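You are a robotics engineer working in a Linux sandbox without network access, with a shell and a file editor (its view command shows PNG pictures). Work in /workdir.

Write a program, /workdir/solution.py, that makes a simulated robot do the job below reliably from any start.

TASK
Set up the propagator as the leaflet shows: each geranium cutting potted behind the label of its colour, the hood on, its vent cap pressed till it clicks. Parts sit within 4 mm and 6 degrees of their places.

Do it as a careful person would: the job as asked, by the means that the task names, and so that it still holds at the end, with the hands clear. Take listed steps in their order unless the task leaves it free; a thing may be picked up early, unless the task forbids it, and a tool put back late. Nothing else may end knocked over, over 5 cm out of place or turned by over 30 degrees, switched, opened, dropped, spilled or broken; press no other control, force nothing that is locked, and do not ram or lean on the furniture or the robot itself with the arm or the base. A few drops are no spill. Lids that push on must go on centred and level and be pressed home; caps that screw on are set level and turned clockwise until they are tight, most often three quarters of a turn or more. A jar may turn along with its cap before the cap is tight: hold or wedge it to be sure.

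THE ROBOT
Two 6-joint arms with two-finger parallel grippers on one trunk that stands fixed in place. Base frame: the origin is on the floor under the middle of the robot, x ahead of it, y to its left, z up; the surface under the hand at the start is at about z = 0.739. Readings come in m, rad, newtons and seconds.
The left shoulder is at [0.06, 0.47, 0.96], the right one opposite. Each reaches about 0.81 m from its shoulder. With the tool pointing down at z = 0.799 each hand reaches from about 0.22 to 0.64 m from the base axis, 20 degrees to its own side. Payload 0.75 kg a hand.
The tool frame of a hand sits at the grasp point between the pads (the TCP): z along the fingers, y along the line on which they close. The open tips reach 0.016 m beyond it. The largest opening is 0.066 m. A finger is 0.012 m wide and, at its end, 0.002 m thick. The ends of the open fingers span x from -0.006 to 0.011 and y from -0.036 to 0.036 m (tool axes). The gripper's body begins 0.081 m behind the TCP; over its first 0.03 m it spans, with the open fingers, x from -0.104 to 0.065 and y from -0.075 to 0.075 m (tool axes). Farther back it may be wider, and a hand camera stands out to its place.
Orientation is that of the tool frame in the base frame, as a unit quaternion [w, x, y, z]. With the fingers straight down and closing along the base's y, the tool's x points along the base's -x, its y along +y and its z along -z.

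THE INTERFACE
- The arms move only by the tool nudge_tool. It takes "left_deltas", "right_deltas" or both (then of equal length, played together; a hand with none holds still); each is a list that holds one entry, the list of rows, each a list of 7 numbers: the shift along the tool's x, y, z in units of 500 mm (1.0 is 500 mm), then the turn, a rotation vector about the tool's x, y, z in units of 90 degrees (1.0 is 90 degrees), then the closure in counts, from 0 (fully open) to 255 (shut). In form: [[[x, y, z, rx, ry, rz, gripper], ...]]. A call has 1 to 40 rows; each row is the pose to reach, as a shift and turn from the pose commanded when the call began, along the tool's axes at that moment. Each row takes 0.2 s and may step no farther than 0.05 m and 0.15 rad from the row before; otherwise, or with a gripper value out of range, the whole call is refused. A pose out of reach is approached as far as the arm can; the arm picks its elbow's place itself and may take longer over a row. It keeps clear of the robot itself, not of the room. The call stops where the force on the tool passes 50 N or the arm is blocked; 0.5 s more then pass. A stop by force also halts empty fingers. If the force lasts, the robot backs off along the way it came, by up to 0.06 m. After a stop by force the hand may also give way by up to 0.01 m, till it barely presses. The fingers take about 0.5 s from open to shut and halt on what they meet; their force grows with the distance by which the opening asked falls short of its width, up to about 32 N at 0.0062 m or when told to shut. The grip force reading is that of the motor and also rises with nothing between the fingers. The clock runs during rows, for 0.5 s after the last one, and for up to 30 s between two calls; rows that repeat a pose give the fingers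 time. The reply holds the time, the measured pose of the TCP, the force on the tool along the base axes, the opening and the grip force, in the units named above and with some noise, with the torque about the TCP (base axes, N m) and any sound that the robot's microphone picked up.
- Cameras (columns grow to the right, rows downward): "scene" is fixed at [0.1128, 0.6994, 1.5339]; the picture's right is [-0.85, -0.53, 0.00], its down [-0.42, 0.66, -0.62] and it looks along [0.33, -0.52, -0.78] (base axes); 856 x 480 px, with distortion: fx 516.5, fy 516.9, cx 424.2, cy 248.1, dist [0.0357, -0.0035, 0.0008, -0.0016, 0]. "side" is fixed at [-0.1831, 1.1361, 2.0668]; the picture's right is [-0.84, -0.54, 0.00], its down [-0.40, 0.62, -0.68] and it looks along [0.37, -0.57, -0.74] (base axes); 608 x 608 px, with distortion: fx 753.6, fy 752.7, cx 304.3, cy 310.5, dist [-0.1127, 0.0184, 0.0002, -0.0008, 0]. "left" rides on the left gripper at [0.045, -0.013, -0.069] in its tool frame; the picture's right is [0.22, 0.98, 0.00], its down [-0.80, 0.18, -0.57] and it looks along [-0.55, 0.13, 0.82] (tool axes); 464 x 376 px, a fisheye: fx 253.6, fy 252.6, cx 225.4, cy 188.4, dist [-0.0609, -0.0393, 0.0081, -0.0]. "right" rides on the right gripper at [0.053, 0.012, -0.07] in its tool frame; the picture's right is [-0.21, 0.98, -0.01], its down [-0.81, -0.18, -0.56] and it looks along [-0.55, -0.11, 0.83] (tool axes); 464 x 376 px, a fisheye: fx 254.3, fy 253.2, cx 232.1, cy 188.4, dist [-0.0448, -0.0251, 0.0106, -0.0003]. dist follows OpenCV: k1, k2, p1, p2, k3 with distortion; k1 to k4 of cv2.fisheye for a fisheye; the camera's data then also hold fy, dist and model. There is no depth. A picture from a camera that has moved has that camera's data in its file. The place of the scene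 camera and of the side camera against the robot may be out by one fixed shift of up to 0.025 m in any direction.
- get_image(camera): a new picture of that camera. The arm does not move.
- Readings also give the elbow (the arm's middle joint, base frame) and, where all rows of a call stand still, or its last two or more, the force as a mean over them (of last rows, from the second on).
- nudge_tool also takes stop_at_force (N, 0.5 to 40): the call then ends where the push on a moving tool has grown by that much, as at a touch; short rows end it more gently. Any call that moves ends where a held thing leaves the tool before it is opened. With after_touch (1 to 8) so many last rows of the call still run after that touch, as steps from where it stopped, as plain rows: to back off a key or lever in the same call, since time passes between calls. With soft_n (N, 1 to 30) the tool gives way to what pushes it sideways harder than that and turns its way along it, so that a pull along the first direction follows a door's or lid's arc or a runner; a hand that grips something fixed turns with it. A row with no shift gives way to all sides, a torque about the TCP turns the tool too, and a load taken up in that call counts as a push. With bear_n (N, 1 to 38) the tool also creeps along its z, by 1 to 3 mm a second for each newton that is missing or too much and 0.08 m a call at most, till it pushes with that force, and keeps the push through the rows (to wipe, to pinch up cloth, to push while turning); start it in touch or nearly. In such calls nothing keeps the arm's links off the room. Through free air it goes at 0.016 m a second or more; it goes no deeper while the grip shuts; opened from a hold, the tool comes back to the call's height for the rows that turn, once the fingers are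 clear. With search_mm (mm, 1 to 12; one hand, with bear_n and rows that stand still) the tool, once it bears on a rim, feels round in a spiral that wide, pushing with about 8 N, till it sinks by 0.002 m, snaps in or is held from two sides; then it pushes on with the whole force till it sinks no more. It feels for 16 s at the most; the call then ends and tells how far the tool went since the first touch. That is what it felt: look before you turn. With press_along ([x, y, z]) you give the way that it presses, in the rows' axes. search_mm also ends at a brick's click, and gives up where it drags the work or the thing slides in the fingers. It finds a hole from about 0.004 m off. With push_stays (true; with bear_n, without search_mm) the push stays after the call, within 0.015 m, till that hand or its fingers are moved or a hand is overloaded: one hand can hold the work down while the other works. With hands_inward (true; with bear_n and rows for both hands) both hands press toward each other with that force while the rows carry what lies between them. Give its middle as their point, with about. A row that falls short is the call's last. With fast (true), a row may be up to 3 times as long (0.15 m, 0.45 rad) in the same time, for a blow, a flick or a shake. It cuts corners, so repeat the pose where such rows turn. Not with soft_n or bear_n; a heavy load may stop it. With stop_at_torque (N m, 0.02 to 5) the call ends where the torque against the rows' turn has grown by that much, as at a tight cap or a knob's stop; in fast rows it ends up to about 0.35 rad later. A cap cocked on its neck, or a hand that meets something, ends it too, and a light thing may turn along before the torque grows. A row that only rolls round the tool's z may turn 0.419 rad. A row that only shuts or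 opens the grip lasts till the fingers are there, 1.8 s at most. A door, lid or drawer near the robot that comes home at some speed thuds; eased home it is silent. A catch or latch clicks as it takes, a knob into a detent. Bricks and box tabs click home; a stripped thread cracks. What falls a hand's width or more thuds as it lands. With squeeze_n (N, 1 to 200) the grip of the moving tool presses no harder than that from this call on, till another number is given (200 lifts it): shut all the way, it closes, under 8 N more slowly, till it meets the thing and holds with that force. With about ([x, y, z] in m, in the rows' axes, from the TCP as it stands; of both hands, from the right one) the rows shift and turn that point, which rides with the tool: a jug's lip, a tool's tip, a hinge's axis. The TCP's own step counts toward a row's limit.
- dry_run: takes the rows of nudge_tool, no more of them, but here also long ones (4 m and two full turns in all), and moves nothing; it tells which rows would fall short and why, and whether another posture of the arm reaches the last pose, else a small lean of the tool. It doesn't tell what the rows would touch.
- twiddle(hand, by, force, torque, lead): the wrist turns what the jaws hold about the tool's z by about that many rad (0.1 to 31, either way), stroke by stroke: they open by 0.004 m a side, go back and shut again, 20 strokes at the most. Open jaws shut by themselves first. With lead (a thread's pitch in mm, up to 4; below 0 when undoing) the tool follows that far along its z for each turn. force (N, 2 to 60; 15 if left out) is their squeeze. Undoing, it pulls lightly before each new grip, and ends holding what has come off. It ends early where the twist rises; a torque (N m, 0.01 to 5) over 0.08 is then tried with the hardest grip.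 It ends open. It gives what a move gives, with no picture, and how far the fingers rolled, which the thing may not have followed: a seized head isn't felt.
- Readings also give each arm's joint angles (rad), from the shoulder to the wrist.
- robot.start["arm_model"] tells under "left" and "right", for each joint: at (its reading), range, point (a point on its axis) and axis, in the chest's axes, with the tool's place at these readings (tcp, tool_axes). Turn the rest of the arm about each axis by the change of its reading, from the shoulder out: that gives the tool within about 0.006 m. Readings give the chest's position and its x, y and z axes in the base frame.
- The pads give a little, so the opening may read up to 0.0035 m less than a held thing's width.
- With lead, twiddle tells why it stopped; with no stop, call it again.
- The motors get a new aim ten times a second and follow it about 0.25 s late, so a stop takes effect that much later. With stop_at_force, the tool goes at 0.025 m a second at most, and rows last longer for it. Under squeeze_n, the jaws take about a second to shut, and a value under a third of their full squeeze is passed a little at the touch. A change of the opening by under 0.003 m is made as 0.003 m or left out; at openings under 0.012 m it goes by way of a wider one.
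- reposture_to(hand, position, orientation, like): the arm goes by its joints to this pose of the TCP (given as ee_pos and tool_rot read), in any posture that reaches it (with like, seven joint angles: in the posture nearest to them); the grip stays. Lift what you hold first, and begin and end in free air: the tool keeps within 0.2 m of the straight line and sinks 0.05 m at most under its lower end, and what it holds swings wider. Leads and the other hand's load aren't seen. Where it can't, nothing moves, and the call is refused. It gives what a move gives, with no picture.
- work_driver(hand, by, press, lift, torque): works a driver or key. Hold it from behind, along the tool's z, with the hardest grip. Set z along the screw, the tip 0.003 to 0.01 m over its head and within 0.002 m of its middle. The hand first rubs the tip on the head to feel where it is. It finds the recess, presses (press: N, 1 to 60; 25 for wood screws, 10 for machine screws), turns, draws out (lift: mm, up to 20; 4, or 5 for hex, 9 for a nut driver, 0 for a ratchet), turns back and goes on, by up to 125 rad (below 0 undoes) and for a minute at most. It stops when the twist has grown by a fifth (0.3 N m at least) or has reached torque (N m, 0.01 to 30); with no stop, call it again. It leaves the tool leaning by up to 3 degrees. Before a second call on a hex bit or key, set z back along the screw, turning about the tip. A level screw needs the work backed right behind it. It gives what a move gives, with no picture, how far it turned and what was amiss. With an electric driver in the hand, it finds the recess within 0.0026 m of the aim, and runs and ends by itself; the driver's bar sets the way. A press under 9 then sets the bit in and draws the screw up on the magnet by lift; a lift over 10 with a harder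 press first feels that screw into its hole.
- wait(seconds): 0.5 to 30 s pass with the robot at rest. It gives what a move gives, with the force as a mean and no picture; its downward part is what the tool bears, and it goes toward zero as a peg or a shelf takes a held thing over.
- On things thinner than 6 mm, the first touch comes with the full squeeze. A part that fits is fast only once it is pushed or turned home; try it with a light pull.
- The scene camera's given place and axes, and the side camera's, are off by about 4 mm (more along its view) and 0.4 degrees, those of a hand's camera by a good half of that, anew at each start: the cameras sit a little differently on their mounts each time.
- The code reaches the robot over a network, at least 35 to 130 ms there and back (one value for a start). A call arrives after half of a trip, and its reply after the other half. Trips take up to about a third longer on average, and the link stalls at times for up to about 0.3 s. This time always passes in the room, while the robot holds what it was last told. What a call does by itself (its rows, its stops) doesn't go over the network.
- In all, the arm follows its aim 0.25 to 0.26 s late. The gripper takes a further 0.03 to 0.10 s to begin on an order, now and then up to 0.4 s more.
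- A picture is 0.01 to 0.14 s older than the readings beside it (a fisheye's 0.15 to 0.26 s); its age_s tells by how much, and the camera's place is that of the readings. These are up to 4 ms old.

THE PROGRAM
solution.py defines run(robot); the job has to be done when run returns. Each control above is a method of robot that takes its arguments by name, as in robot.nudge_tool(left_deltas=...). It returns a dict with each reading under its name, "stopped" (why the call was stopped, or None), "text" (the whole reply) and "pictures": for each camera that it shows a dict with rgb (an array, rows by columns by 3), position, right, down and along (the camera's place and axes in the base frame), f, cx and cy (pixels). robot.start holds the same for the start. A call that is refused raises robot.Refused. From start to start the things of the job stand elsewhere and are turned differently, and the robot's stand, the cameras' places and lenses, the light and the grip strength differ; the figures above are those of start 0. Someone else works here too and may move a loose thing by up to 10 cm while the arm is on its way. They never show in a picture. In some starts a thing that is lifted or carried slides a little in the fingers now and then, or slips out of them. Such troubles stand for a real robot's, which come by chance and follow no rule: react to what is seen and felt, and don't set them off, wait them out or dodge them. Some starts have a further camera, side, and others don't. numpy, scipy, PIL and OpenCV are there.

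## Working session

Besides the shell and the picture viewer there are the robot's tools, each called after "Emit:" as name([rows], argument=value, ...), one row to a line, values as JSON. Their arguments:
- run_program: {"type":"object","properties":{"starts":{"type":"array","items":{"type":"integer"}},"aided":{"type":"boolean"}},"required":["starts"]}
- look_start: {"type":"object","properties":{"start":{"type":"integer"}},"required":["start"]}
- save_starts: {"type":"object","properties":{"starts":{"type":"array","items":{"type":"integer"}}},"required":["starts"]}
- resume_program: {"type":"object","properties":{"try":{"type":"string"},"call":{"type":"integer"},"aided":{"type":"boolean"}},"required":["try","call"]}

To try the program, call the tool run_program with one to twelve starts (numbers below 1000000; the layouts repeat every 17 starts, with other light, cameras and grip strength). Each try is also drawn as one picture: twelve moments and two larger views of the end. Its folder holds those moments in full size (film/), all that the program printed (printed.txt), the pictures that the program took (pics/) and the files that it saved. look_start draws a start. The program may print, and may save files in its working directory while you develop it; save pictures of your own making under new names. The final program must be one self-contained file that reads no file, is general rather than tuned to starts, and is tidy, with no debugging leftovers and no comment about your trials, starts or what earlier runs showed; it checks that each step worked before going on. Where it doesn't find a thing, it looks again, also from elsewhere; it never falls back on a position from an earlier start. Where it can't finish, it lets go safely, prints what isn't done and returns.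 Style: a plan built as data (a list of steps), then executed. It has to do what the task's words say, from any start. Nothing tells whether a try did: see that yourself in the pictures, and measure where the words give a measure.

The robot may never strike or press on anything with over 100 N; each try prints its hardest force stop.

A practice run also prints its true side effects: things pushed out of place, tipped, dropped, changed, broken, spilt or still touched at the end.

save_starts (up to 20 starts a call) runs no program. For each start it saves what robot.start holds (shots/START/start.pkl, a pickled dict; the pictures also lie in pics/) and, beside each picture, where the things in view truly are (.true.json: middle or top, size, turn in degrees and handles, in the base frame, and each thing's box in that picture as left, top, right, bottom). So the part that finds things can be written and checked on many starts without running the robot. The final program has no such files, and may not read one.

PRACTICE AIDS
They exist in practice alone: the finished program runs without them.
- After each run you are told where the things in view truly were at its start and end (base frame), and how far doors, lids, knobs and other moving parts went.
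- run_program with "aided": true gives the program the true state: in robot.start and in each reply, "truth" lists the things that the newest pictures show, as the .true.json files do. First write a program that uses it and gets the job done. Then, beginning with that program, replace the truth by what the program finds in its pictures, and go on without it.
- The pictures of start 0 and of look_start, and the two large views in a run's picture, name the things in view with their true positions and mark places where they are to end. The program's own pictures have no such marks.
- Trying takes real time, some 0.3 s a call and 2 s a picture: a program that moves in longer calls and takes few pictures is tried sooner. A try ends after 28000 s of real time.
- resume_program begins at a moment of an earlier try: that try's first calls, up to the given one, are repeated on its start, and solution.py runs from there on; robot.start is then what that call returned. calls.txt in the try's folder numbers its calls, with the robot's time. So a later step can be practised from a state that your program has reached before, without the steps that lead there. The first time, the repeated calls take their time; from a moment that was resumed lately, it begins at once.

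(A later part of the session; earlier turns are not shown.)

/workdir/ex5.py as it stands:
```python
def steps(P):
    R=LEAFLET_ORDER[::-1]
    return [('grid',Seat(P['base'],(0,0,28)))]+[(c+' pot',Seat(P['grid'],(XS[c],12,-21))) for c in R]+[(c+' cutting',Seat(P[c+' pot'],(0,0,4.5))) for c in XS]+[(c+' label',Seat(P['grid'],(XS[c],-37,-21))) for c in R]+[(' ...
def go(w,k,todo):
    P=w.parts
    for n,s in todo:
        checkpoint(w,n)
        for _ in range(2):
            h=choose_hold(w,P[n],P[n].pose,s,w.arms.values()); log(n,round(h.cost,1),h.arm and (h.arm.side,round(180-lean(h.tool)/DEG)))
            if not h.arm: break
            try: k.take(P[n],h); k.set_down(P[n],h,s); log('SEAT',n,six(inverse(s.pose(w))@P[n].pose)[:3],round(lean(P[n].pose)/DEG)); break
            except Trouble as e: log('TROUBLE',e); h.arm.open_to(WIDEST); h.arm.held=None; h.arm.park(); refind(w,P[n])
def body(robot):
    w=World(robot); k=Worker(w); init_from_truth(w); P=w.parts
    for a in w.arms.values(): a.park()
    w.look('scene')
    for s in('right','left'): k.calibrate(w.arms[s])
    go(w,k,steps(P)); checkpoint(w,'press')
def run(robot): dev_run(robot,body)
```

```bash
cd /workdir && wc -l src/*.py dev.py ex5.py && cat src/10_geometry.py src/20_solids.py src/25_kit.py
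```

```text
   83 src/10_geometry.py
  128 src/20_solids.py
   73 src/25_kit.py
   79 src/30_picture.py
  102 src/40_world.py
  207 src/45_fitting.py
  232 src/50_arm.py
  125 src/55_scene.py
   56 src/70_handling.py
   88 src/75_worker.py
   93 dev.py
   19 ex5.py
 1285 total
import itertools
import math
from dataclasses import dataclass, field

import cv2
import numpy as np
from scipy.spatial import ConvexHull
from scipy.spatial.transform import Rotation

MM = 0.001
DEG = math.pi / 180
X, Y, Z = np.eye(3)


# ---------------------------------------------------------------- poses (4 x 4)

def rotation(vector):
    return cv2.Rodrigues(np.asarray(vector, float))[0]


def rotation_vector(matrix):
    skew = 0.5 * np.array([matrix[2, 1] - matrix[1, 2], matrix[0, 2] - matrix[2, 0], matrix[1, 0] - matrix[0, 1]])
    if np.trace(matrix[:3, :3]) > 2.9999:
        return skew
    return cv2.Rodrigues(np.ascontiguousarray(matrix[:3, :3]))[0].ravel()


def pose(place=(0, 0, 0), axes=None):
    result = np.eye(4)
    result[:3, 3] = place
    if axes is not None:
        result[:3, :3] = axes
    return result


def turn(vector):
    return pose(axes=rotation(vector))


def twist(six):
    return pose(six[:3], rotation(six[3:]))


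def inverse(frame):
    axes = frame[:3, :3].T
    return pose(-axes @ frame[:3, 3], axes)


def moved(frame, points):
    return np.asarray(points) @ frame[:3, :3].T + frame[:3, 3]


def raised(frame, height):
    return pose(Z * height) @ frame


def heading(frame):
    return math.atan2(frame[1, 0], frame[0, 0])


def lean(frame):
    return math.acos(min(1.0, max(-1.0, frame[2, 2])))


def gap_between(a, b):
    """Distance and angle from one pose to another."""
    step = inverse(a) @ b
    return np.linalg.norm(step[:3, 3]), np.linalg.norm(rotation_vector(step))


def blend(a, b, share):
    step = inverse(a) @ b
    return a @ pose(step[:3, 3] * share, rotation(rotation_vector(step) * share))


def wrapped(angle, period=2 * math.pi):
    return (angle + period / 2) % period - period / 2


def unit(vectors):
    return vectors / (np.linalg.norm(vectors, axis=-1, keepdims=True) + 1e-12)


# ---------------------------------------------------------------- shapes

def stroke(start, end, outward, count):
    """Edge samples on a straight line; each row holds point, tangent and outward direction."""
    start, end = np.asarray(start, float), np.asarray(end, float)
    share = (np.arange(count)[:, None] + 0.7) / (count + 0.4)
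    return np.hstack([start + share * (end - start), np.tile([*unit(end - start), *outward], (count, 1))])


def circle(radius, height, count, middle=(0, 0), outward=1):
    angle = (np.arange(count) + 0.5) * 2 * math.pi / count
    radial = np.stack([np.cos(angle), np.sin(angle), 0 * angle], 1)
    return np.hstack([radial * radius + [*middle, height], np.cross(Z, radial), radial * outward])


def rectangle(half, height, counts, middle=(0, 0), outward=1):
    middle = np.array([*middle, height])
    sides = []
    for along, across, count, length, width in ((X, Y, counts[0], *half), (Y, X, counts[1], *half[::-1])):
        for side in (-1, 1):
            centre = middle + across * side * width
            sides.append(stroke(centre - along * length, centre + along * length, across * side * outward, count))
    return np.vstack(sides)


class Hull:
    """A convex solid of one material. With a spacing (mm), its edges are sampled for fitting."""

    def __init__(self, material, corners, spacing=math.inf):
        self.material = material
        self.corners = np.asarray(corners, float)
        hull = ConvexHull(self.corners)
        self.planes = np.unique(hull.equations.round(5), axis=0)
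        samples, faces, skin = [np.zeros((0, 9))], [np.zeros((0, 2, 4))], [self.corners]
        creases = {tuple(sorted(np.delete(face, k))): hull.equations[[number, other]]
                   for number, face in enumerate(hull.simplices) for k, other in enumerate(hull.neighbors[number])}
        for ends, pair in sorted(creases.items()):
            start, end = self.corners[list(ends)]
            length = np.linalg.norm(end - start)
            count = int(length / spacing + 0.53)
            if pair[0, :3] @ pair[1, :3] < 0.9:
                skin.append(stroke(start, end, Z, int(length / 10))[:, :3])
                samples.append(stroke(start, end, unit(pair[:, :3].sum(0)), count))
                faces.append(np.tile(pair, (count, 1, 1)))
        self.samples, self.faces, self.skin = np.vstack(samples), np.vstack(faces), np.vstack(skin)

    def outline(self, eye):
        """Edge samples, and which of them lie on the outline as seen from the eye."""
        facing = self.faces @ [*eye, 1] > 0
        return self.samples, facing[:, 0] != facing[:, 1]

    def entry(self, eye, rays, margin=0.0):
        """How far along each ray the solid begins (infinite where the ray misses it)."""
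        slope = rays @ self.planes[:, :3].T
        slope[np.abs(slope) < 1e-9] = 1e-9
        crossing = (margin - self.planes[:, :3] @ eye - self.planes[:, 3]) / slope
        first = np.where(slope < 0, crossing, 0).max(1)
        last = np.where(slope > 0, crossing, np.inf).min(1)
        return np.where(first < last, first, np.inf)

    def distance(self, points):
        return (points @ self.planes[:, :3].T + self.planes[:, 3]).max(-1)


def corners_of(xs, ys, zs):
    return [(x, y, z) for x in xs for y in ys for z in zs]


def box(material, xs, ys, zs, spacing=math.inf):
    return Hull(material, corners_of(xs, ys, zs), spacing)


class Cone(Hull):
    def __init__(self, material, radii, heights, counts=(0, 0)):
        self.radii, self.heights, self.counts = radii, heights, counts
        super().__init__(material, np.vstack([circle(r, z, 20)[:, :3] for r, z in zip(radii, heights)]))

    def outline(self, eye):
        if not self.counts[0]:
            return super().outline(eye)
        (r0, r1), (z0, z1) = self.radii, self.heights
        flare = (r1 - r0) / (z1 - z0)
        samples, shown = [], []
        for radius, height, side in ((r0, z0, -1), (r1, z1, 1)):
            ring = circle(radius, height, self.counts[0])
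            wall_seen = ((eye - ring[:, :3]) * (ring[:, 6:] - flare * Z)).sum(1) > 0
            ring[:, 6:] = unit(ring[:, 6:] + side * Z)
            samples.append(ring)
            shown.append(wall_seen != (side * (eye[2] - height) > 0))
        cosine = (r0 + flare * (eye[2] - z0)) / (math.hypot(*eye[:2]) + 1e-9)
        for side in (-1, 1):
            angle = math.atan2(eye[1], eye[0]) + side * math.acos(np.clip(cosine, -1, 1))
            radial = np.array([math.cos(angle), math.sin(angle), 0])
            samples.append(stroke(radial * r0 + Z * z0, radial * r1 + Z * z1, radial, self.counts[1]))
            shown.append(np.full(self.counts[1], abs(cosine) < 0.9))
        return np.vstack(samples), np.concatenate(shown)


@dataclass
class Shape:
    """A thing's form in mm, its origin in the middle of its foot."""
    roughness: float  # how far its edges may seem to lie from the model's
    solids: list
    marks: list = field(default_factory=list)  # (samples, material inside, material outside) on upper faces

    def __post_init__(self):
        self.corners = np.vstack([solid.corners for solid in self.solids])
        self.middle = (self.corners.min(0) + self.corners.max(0)) / 2
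        self.radius = np.linalg.norm(self.corners - self.middle, axis=1).max()
        self.skin = np.vstack([solid.skin for solid in self.solids])

    def distance(self, points, enough):
        points = points[np.linalg.norm(points - self.middle, axis=1) < self.radius + enough]
        return min(solid.distance(points).min() for solid in self.solids) if len(points) else enough


def clearance(parts, obstacles, enough=30.0):
    """The least gap in mm between two lists of (shape, model matrix) pairs."""
    for shape, model in parts:
        back = np.linalg.inv(model)
        for other, other_model in obstacles:
            relative = back @ other_model
            if np.linalg.norm(moved(relative, other.middle) - shape.middle) < shape.radius + other.radius + enough:
                enough = min(enough, shape.distance(moved(relative, other.skin), enough),
                             other.distance(moved(np.linalg.inv(relative), shape.skin), enough))
    return enough


COLOURS = {
    "table": (125, 130, 130), "grid": (138, 148, 150), "shade": (100, 105, 105), "slot": (55, 58, 58),
    "green": (25, 48, 32), "mat": (80, 78, 74), "clay": (140, 76, 56), "hollow": (80, 42, 30),
    "soil": (42, 36, 32), "leaf": (50, 90, 45), "red": (150, 30, 35), "white": (190, 190, 175),
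    "pink": (190, 90, 140), "purple": (85, 45, 140), "yellow": (210, 175, 55), "wood": (100, 80, 58),
    "hand": (42, 45, 52), "band": (40, 48, 46), "clear": (140, 160, 168),
}
TINTS = {name: np.log(np.array(rgb) + 16.0) for name, rgb in COLOURS.items()}


def frame_of(material, outer, inner, heights, spacing):
    """Four boxes round a rectangle."""
    boxes = []
    for side in (-1, 1):
        boxes.append(box(material, (-outer[0], outer[0]), (side * inner[1], side * outer[1]), heights, spacing))
        boxes.append(box(material, (side * inner[0], side * outer[0]), (-outer[1], outer[1]), heights, spacing))
    return boxes


def base_shape(lx=151, ly=61, top=47, lip=37, lt=3, wx=145, wy=55, ix=142, iy=52, wt=40, floor=9, fz=0, ledge=136, lz1=28):
    return Shape(0.45, [*frame_of("green", (lx, ly), (lx - lt, ly - lt), (lip, top), 9),
                  *frame_of("green", (149, 59), (143, 53), (38, 39.5), math.inf),
                  *frame_of("green", (wx, wy), (ix, iy), (floor, wt), 9),
                  box("green", (-wx, wx), (-wy, wy), (fz, 8), 9),
                  *(box("green", (side * ledge, side * ix), (-iy, iy), (floor, lz1), 9) for side in (-1, 1)),
                  box("mat", (-144, 144), (-54, 54), (5, floor))])


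def grid_shape(hx=141, hy=51, top=8, pitch=68, hole_y=12, r=24.1, slot_y=-37, sx=9.5, sy=2):
    marks = [(rectangle((hx, hy), top, (30, 14)), "grid", "shade")]
    for x in pitch * (np.arange(4) - 1.5):
        marks.append((circle(r, top, 20, (x, hole_y), -1), "grid", "shade"))
        marks.append((rectangle((sx, sy), top, (5, 1), (x, slot_y), -1), "grid", "slot"))
    return Shape(0.08, [box("grid", (-hx, hx), (-hy, hy), (0, top))], marks)


def pot_shape(r=28.5, top=52, rim=47.5, r1=27.8, r0=18.7, ri=23.5, zi=52):
    return Shape(0.3, [Cone("clay", (r0, r1), (0, rim), (20, 5)), Cone("clay", (r, r), (rim, top), (32, 1))],
                 [(circle(ri, zi, 24, outward=-1), "clay", "hollow")])


def cap_shape(r=15.5, top=17.4, under=7.3, r0=8.4):
    return Shape(0.35, [Cone("yellow", (r0, r0), (0, under), (16, 1)), Cone("yellow", (r, r), (under, top), (28, 2))])


def label_shape(colour, hx=8.9, hy=1.45, top=62):
    return Shape(0.12, [box(colour, (-hx, hx), (-hy, hy), (0, top), 4.2)])


def cutting_shape(colour, r0=14.4, r1=19.8, plug=40.6):
    return Shape(0.4, [Cone("soil", (r0, r1), (0, plug), (24, 6)), Cone("leaf", (4, 4), (plug, 92)),
                  Cone("leaf", (21, 26), (57, 79)), Cone(colour, (11, 9), (92, 101))])


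def hood_shape(hx=146.3, hy=56.3, band=7.8, z0=0, ix=145.6, iy=55.6, tx=146, ty=56, roof=96, gx=24, gy=6.8, top=114.7, gz=96.6, vx=90, vy=0, vr=10.5, vz=96):
    return Shape(0.5, [*frame_of("band", (hx, hy), (ix, iy), (z0, band), 11),
                  box("clear", (-tx, tx), (-ty, ty), (band, roof), 13),
                  box("green", (-gx, gx), (-gy, gy), (gz, top), 4)],
                 [(circle(vr, vz, 20, (vx, vy), -1), "clear", "shade")])


def finger_shape(side):
    """One finger in the tool's axes, its pad at y = 0."""
    def section(xs, ys, z):
        return corners_of(xs, side * np.array(ys), (z,))

    tip, waist = section((-0.85, 9.1), (0, 1.68), 15.85), section((-16.47, 17.72), (4.29, 20.87), -28)
    root = [(x, side * y, z) for y in (5.8, 21.5)
            for x, z in ((-22, -44), (19, -41), (30, -50), (33, -57), (31, -64), (31, -81), (-19, -81), (-25, -57))]
    return Shape(0.1, [Hull("hand", tip + waist, 3), Hull("hand", waist + section((-22.5, 21), (5.9, 21.5), -45)),
                  Hull("hand", root)])
```

```bash
cd /workdir && cat src/30_picture.py src/40_world.py src/45_fitting.py
```

```text
# ---------------------------------------------------------------- pictures

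class Picture:
    """One camera picture with its lens model. Colours are logarithms, so gain and cast cancel in differences."""

    def __init__(self, name, data):
        self.name = name
        self.rgb = np.asarray(data["rgb"])
        self.focal = np.array([data["f"], data.get("fy", data["f"])], float)
        self.centre = np.array([data["cx"], data["cy"]], float)
        self.dist = np.r_[data.get("dist", []), np.zeros(5)][:5]
        self.fisheye = data.get("model") == "fisheye"
        left, _, right = np.linalg.svd(np.array([data["right"], data["down"], data["along"]], float).T)
        self.told = pose(data["position"], left @ right)
        self.plain = cv2.GaussianBlur(self.rgb.astype(np.float32), (0, 0), 0.6) + 16
        self.colour = np.log(self.plain)
        self.blurred = {}
        self.angles = np.linspace(0, 1.45 if self.fisheye else 0.9, 300)
        self.radii = np.maximum.accumulate(self._radius(self.angles))
        self.usable = self._usable_area()

    def _radius(self, angle):
        k = self.dist
        if self.fisheye:
            square = angle * angle
            return angle * (1 + square * (k[0] + square * (k[1] + square * (k[2] + square * k[3]))))
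        slope = np.tan(np.minimum(angle, 0.9))
        square = slope * slope
        return slope * (1 + square * (k[0] + square * (k[1] + square * k[4])))

    def _usable_area(self):
        rows, columns = self.rgb.shape[:2]
        area = np.zeros((rows, columns), np.float32)
        area[3:-3, 3:-3] = 1
        if self.fisheye:
            v, u = np.mgrid[:rows, :columns]
            ring = np.hypot(u - self.centre[0], v - self.centre[1]).astype(int)
            lit = np.bincount(ring.ravel(), self.rgb.max(2).ravel() > 14) / np.maximum(1, np.bincount(ring.ravel()))
            area[ring > np.flatnonzero(lit > 0.5).max() - 7] = 0
        return area

    def project(self, points):
        """Pixels of points given in the camera's frame."""
        sideways = np.hypot(points[..., 0], points[..., 1]) + 1e-9
        angle = np.arctan2(sideways, points[..., 2])
        radius = np.where(angle < self.angles[-1], self._radius(angle), 9.0)
        flat = points[..., :2] * (radius / sideways)[..., None]
        if not self.fisheye:
            skew = self.dist[[3, 2]]
            flat = flat * (1 + 2 * flat @ skew)[..., None] + (radius * radius)[..., None] * skew
        return flat * self.focal + self.centre

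    def rays(self, pixels):
        """Unit directions, in the camera's frame, that pixels look along."""
        flat = (np.asarray(pixels, float) - self.centre) / self.focal
        if not self.fisheye:
            skew = self.dist[[3, 2]]
            flat = flat * (1 - 2 * flat @ skew)[..., None] - (flat * flat).sum(-1)[..., None] * skew
        angle = np.interp(np.linalg.norm(flat, axis=-1), self.radii, self.angles)[..., None]
        return np.concatenate([unit(flat) * np.sin(angle), np.cos(angle)], -1)

    def smooth(self, blur):
        if blur not in self.blurred:
            self.blurred[blur] = cv2.GaussianBlur(self.colour, (0, 0), blur) if blur else self.colour
        return self.blurred[blur]

    def shows(self, pixels):
        return lookup(self.usable, pixels) > 0.99


def lookup(image, pixels):
    """Interpolated values of an image at an array of pixels."""
    flat = np.asarray(pixels, np.float32).reshape(-1, 2)
    padded = np.zeros((len(flat) // 1024 + 1, 1024, 2), np.float32)
    padded.reshape(-1, 2)[:len(flat)] = flat
    values = cv2.remap(image, padded, None, cv2.INTER_LINEAR, borderMode=cv2.BORDER_REPLICATE)
    return values.reshape(-1, *image.shape[2:])[:len(flat)].reshape(np.shape(pixels)[:-1] + image.shape[2:])


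# ---------------------------------------------------------------- what the robot believes

class Belief:
    """One Gaussian over all that is uncertain: calibration, table height, kit size and every pose."""

    def __init__(self):
        self.mean = np.zeros(0)
        self.cov = np.zeros((0, 0))

    def add(self, spread, mean=0.0):
        index = len(self.mean) + np.arange(len(spread))
        self.mean = np.pad(self.mean, (0, len(spread)))
        self.cov = np.pad(self.cov, (0, len(spread)))
        self.reset(index, spread, mean)
        return index

    def reset(self, index, spread, mean=0.0):
        self.mean[index] = mean
        self.cov[index, :] = self.cov[:, index] = 0
        self.loosen(index, spread)

    def loosen(self, index, spread):
        self.cov[index, index] += np.square(spread)

    def root(self, index):
        """A matrix that turns independent unit deviations into deviations of these entries."""
        block = self.cov[np.ix_(index, index)]
        size = np.sqrt(np.abs(np.diag(block))) + 1e-9
        values, vectors = np.linalg.eigh(block / size / size[:, None])
        return size[:, None] * vectors * np.sqrt(np.maximum(values, 0))


def spread(shift, tilt):
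    """Standard deviations of a pose from mm and degrees (one number each, or one an axis)."""
    return np.r_[np.ones(3) * shift * MM, np.ones(3) * tilt * DEG]


class Frame:
    """A pose that depends on some entries (index) of the belief."""

    def __init__(self, belief, index, at):
        self.belief, self.index, self.at = belief, index, at

    @property
    def pose(self):
        return self.at(self.belief.mean)


def slopes(function, state, index):
    """A function's value and its derivatives by some entries of the state."""
    value, changes = function(state), []
    for entry in index:
        nudged = state.copy()
        nudged[entry] += 1e-6
        changes.append((function(nudged) - value) / 1e-6)
    return value, np.array(changes)


class Thing:
    """A shape that rides on a parent: the table, another thing or a hand."""

    def __init__(self, world, name, shape, scaled=True):
        self.world, self.belief = world, world.belief
        self.name, self.shape, self.scaled = name, shape, scaled
        self.own = self.belief.add(np.zeros(6))
        self.parent = None
        self.local = np.eye(4)

    def put(self, parent, local, uncertainty):
        """Place the thing on a parent. On another thing, local is given for a kit of the nominal size."""
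        self.parent, self.local = parent, local
        self.belief.reset(self.own, uncertainty)

    @property
    def index(self):
        return np.unique(np.r_[self.parent.index, self.own, self.world.size_index])

    def at(self, state):
        local = self.local.copy()
        if isinstance(self.parent, Thing):
            local[:3, 3] *= state[self.world.size_index]
        return self.parent.at(state) @ local @ twist(state[self.own])

    def model_at(self, state):
        """From the shape's mm to the base frame."""
        model = self.at(state)
        model[:3, :3] *= MM * (state[self.world.size_index] if self.scaled else 1)
        return model

    @property
    def pose(self):
        return self.at(self.belief.mean)

    @property
    def model(self):
        return self.model_at(self.belief.mean)

    @property
    def middle(self):
        return moved(self.model, self.shape.middle)


# ---------------------------------------------------------------- fitting shapes to pictures

def edge_samples(shape, eye):
    """All edge samples of a shape: rows, whether they face the eye, tint inside, tint outside (nan: what's behind)."""
    rows, shown, inside, outside = [], [], [], []
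    groups = [(*solid.outline(eye), solid.material, None) for solid in shape.solids]
    groups += [(samples, samples[:, 2] < eye[2], inner, outer) for samples, inner, outer in shape.marks]
    for samples, facing, inner, outer in groups:
        rows.append(samples)
        shown.append(facing)
        inside.append(np.tile(TINTS[inner], (len(samples), 1)))
        outside.append(np.tile(TINTS[outer] if outer else [np.nan] * 3, (len(samples), 1)))
    return np.vstack(rows), np.concatenate(shown), np.vstack(inside), np.vstack(outside)


def first_hits(placed, eye, rays, margin=0.0):
    """Distance to the first opaque solid along each ray, and its tint. placed: (shape, model matrix) pairs."""
    distance = np.full(len(rays), np.inf)
    tint = np.tile(TINTS["table"], (len(rays), 1))
    for shape, model in placed:
        back = np.linalg.inv(model)
        local_eye, local_rays = moved(back, eye), rays @ back[:3, :3].T
        miss = np.linalg.norm(np.cross(shape.middle - local_eye, unit(local_rays)), axis=1)
        near = np.flatnonzero(miss < shape.radius + margin)
        for solid in shape.solids if len(near) else ():
            if solid.material != "clear":
                entry = solid.entry(local_eye, local_rays[near], margin)
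                nearer = entry < distance[near]
                distance[near[nearer]] = entry[nearer]
                tint[near[nearer]] = TINTS[solid.material]
    return distance, tint


class Edges:
    """The edges of a shape that should show in a picture, with the colour step expected across each."""

    def __init__(self, picture, camera, shape, model, others):
        eye, seen_from = camera[:3, 3], inverse(camera) @ model
        rows, shown, inside, outside = edge_samples(shape, moved(np.linalg.inv(model), eye))
        pixels = picture.project(moved(seen_from, rows[:, :3]))
        numbers = np.flatnonzero(shown & picture.shows(pixels))
        rows, inside, outside, pixels = rows[numbers], inside[numbers], outside[numbers], pixels[numbers]
        points = rows[:, :3]
        along = picture.project(moved(seen_from, points + 0.2 * rows[:, 3:6])) - pixels
        outward = picture.project(moved(seen_from, points + 0.2 * rows[:, 6:])) - pixels
        normals = unit(along)[:, ::-1] * [1, -1]
        normals *= np.sign((normals * outward).sum(1))[:, None]
        distance = np.linalg.norm(moved(model, points) - eye, axis=1)

        beside = picture.rays(pixels + 1.5 * normals) @ camera[:3, :3].T
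        behind, tint = first_hits([(shape, model), *others], eye, beside)
        is_mark = ~np.isnan(outside[:, 0])
        step = inside - np.where(is_mark[:, None], outside, tint)
        hue = step - step.mean(1, keepdims=True)
        blend_of = unit(hue + (step - hue) * np.where(np.linalg.norm(hue, axis=1, keepdims=True) > 0.2, 0.012, 1))
        strength = (blend_of * step).sum(1)
        cover = first_hits(others, eye, unit(moved(model, points) - eye), margin=2.0)[0]
        keep = (strength > 0.15) & (cover > distance - 4 * MM) & (is_mark | (behind > distance - 3 * MM))

        self.picture, self.numbers = picture, numbers[keep]
        self.points, self.pixels, self.normals = points[keep], pixels[keep], normals[keep]
        self.blend, self.strength, self.distance = blend_of[keep], strength[keep], distance[keep]
        self.contrast = (blend_of * 2 * np.tanh(step / 2)).sum(1)[keep]
        self.roughness = shape.roughness * MM * picture.focal[0] / self.distance
        crowd = np.linalg.norm(self.pixels[:, None] - self.pixels, axis=2) < 3
        self.share = 1 / np.maximum(1, (crowd & (self.normals @ self.normals.T > 0.5)).sum(1))

    def agreement(self, pixels, blur, some=slice(None)):
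        """How well the picture shows these edges at each set of pixels: 1 at best."""
        reach = self.normals[some] * max(1.2, 1.2 * blur)
        image = self.picture.smooth(blur)
        step = ((lookup(image, pixels - reach) - lookup(image, pixels + reach)) * self.blend[some]).sum(-1)
        return np.tanh(2.5 * np.maximum(step / self.strength[some], -0.05)) @ self.share[some] / self.share[some].sum()

    def locate(self, pixels, reach):
        """Where the picture has each edge, near these pixels, and how clear it is there (0: not found)."""
        offsets = np.arange(-reach - 1.5, reach + 1.75, 0.5)
        line = pixels[:, None] + offsets[:, None] * self.normals[:, None]
        along = (self.normals[:, ::-1] * [1, -1])[:, None]
        colours = sum(lookup(self.picture.plain, line + side * along) for side in (-2.1, -0.7, 0.7, 2.1))
        profile = (colours / colours.mean(1, keepdims=True) * self.blend[:, None]).sum(2)
        step = (profile[:, :-4] - profile[:, 4:]) / self.contrast[:, None]
        before, here, after = step[:, :-2], step[:, 1:-1], step[:, 2:]
        offsets = offsets[3:-3]
        peaks = np.where((here >= before) & (here > after), here, 0)
        best = (np.minimum(peaks, 0.8) * np.exp(-0.5 * (offsets / reach) ** 2)).argmax(1)
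        before, here, after, peak = (values[np.arange(len(best)), best] for values in (before, here, after, peaks))
        shift = offsets[best] + np.clip(0.25 * (before - after) / np.minimum(before - 2 * here + after, -1e-9), -1, 1)
        return pixels + shift[:, None] * self.normals, np.where(peak > 0.12, np.minimum(peak / 0.35, 1), 0)


class Fit:
    """Pulls a copy of the belief toward the edges that some things show in one picture."""

    def __init__(self, world, picture, things):
        self.world, self.belief, self.picture = world, world.belief, picture
        self.camera = world.cameras[picture.name]
        self.state = self.belief.mean.copy()
        self.keep(things)

    def _sample(self):
        camera = self.camera.at(self.state)
        placed = {thing: (thing.shape, thing.model_at(self.state)) for thing in self.world.placed()}
        self.edges = {}
        for thing in self.things:
            others = [entry for other, entry in placed.items() if other is not thing]
            edges = Edges(self.picture, camera, *placed[thing], others + self.world.screens(self.picture.name))
            if edges.share.sum() >= 5:
                self.edges[thing] = edges
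        self.index = np.unique(np.concatenate([self.camera.index, *(thing.index for thing in self.edges)]))

    def keep(self, things):
        self.things, self.support = things, {}
        self._sample()
        return self

    def _project(self):
        """For each thing: the pixels of its edges, and their derivatives by the entries in index."""
        view, view_slopes = slopes(lambda state: inverse(self.camera.at(state)), self.state, self.camera.index)
        for thing, edges in self.edges.items():
            model, model_slopes = slopes(thing.model_at, self.state, thing.index)
            change = np.zeros((len(self.index), 4, 4))
            change[np.searchsorted(self.index, self.camera.index)] += view_slopes @ model
            change[np.searchsorted(self.index, thing.index)] += view @ model_slopes
            points = moved(view @ model, edges.points)
            pixels = self.picture.project(points)
            lens = np.stack([self.picture.project(points + 1e-6 * axis) - pixels for axis in (X, Y, Z)], 2) / 1e-6
            shifts = np.einsum("kij,nj->nik", change[:, :3], np.c_[edges.points, np.ones(len(points))])
            yield edges, pixels, lens @ shifts

    def search(self):
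        """Try many of the poses that the belief allows, and narrow down on those that suit the picture."""
        if not self.edges:
            return self
        parts = list(self._project())
        root = self.belief.root(self.index)
        stride = 1 + sum(len(pixels) for _, pixels, _ in parts) // 300
        some = slice(None, None, stride)
        sway = np.vstack([jacobian[some].reshape(-1, len(root)) for _, _, jacobian in parts]) @ root
        _, sizes, modes = np.linalg.svd(sway / math.sqrt(len(sway) / 2), full_matrices=False)
        if sizes[0] < 1.2:
            return self
        count = min(7, (sizes > 0.5).sum())
        sizes, modes = sizes[:count], root @ modes[:count].T
        weights = np.sqrt([edges.share.sum() for edges, _, _ in parts])
        dice = np.random.default_rng(0)
        draws, width = 1.3 * dice.standard_normal((int(np.clip(sizes[0] ** 2 * 20, 300, 3000)), count)), 0.4
        for _ in range(7):
            blur = min((0, 1, 2, 3), key=lambda level: abs(level - 0.5 * width * sizes[0]))
            merit = sum(weight * edges.agreement(pixels[some] + np.moveaxis(jacobian[some] @ modes @ draws.T, 2, 0),
                                                 blur, some)
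                        for weight, (edges, pixels, jacobian) in zip(weights, parts)) / weights.sum()
            best = draws[np.argsort(0.003 * (draws ** 2).sum(1) - merit)[:12]]
            steps = np.minimum(0.5, 0.6 * width * sizes[0] / sizes) * dice.standard_normal((240, count))
            draws, width = np.vstack([best, np.repeat(best, 20, 0) + steps]), width * 0.65
        self.state[self.index] += modes @ best[0]
        self._sample()
        return self

    def refine(self, reaches=(4, 2.5, 2)):
        """An iterated Kalman update on the nearest edges. Sets support: the share of each thing's edges found."""
        if not self.edges:
            return self
        prior = self.belief.cov[np.ix_(self.index, self.index)]
        for reach in reaches:
            begun = (self.state - self.belief.mean)[self.index]
            rows = []
            for edges, pixels, jacobian in self._project():
                edges.found, clarity = edges.locate(pixels, reach)
                slope = np.einsum("ni,nik->nk", edges.normals, jacobian)
                rows.append((edges, slope, ((edges.found - pixels) * edges.normals).sum(1) + slope @ begun, clarity))
            change = begun
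            for tolerance in (reach, reach / 2, 1.0, 0.8):
                self.information, pull = np.zeros_like(prior), np.zeros(len(prior))
                for edges, slope, miss, clarity in rows:
                    misfit = (miss - slope @ change) / np.hypot(tolerance, edges.roughness)
                    edges.weight = clarity * edges.share / (1 + misfit ** 2) ** 2
                    information, gradient = self._evidence(edges, slope, miss)
                    self.information += information
                    pull += gradient
                self.gain = np.linalg.inv(np.eye(len(prior)) + self.information @ prior)
                change = prior @ self.gain @ pull
            self.state = self.belief.mean + self.belief.cov[:, self.index] @ self.gain @ pull
        self.surprise = math.sqrt(max(0.0, change @ self.gain @ pull))
        for thing, (edges, slope, miss, clarity) in zip(self.edges, rows):
            allowed = 1.1 + 1.5 * edges.roughness
            self.support[thing] = edges.share @ ((clarity > 0) & (abs(miss - slope @ change) < allowed)) / edges.share.sum()
        return self

    def _evidence(self, edges, slope, miss):
        """Normal equations of one thing's edges, allowing for a common shift and swelling of its outline."""
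        weight = edges.weight / (0.45 ** 2 + (2.5 * edges.roughness) ** 2)
        common = np.c_[edges.normals, np.ones(len(miss))]
        slack = 0.2 + 0.7 * edges.roughness.mean()
        both = np.c_[slope, miss]
        coupling = common.T * weight @ both
        inner = common.T * weight @ common + np.diag(1 / np.array([slack, slack, 0.35]) ** 2)
        normal = both.T * weight @ both - coupling.T @ np.linalg.solve(inner, coupling)
        return normal[:-1, :-1], normal[:-1, -1]

    def accept(self):
        columns = self.belief.cov[:, self.index]
        shrink = columns @ self.gain @ self.information @ columns.T
        self.belief.cov -= (shrink + shrink.T) / 2
        self.belief.mean = self.state
```

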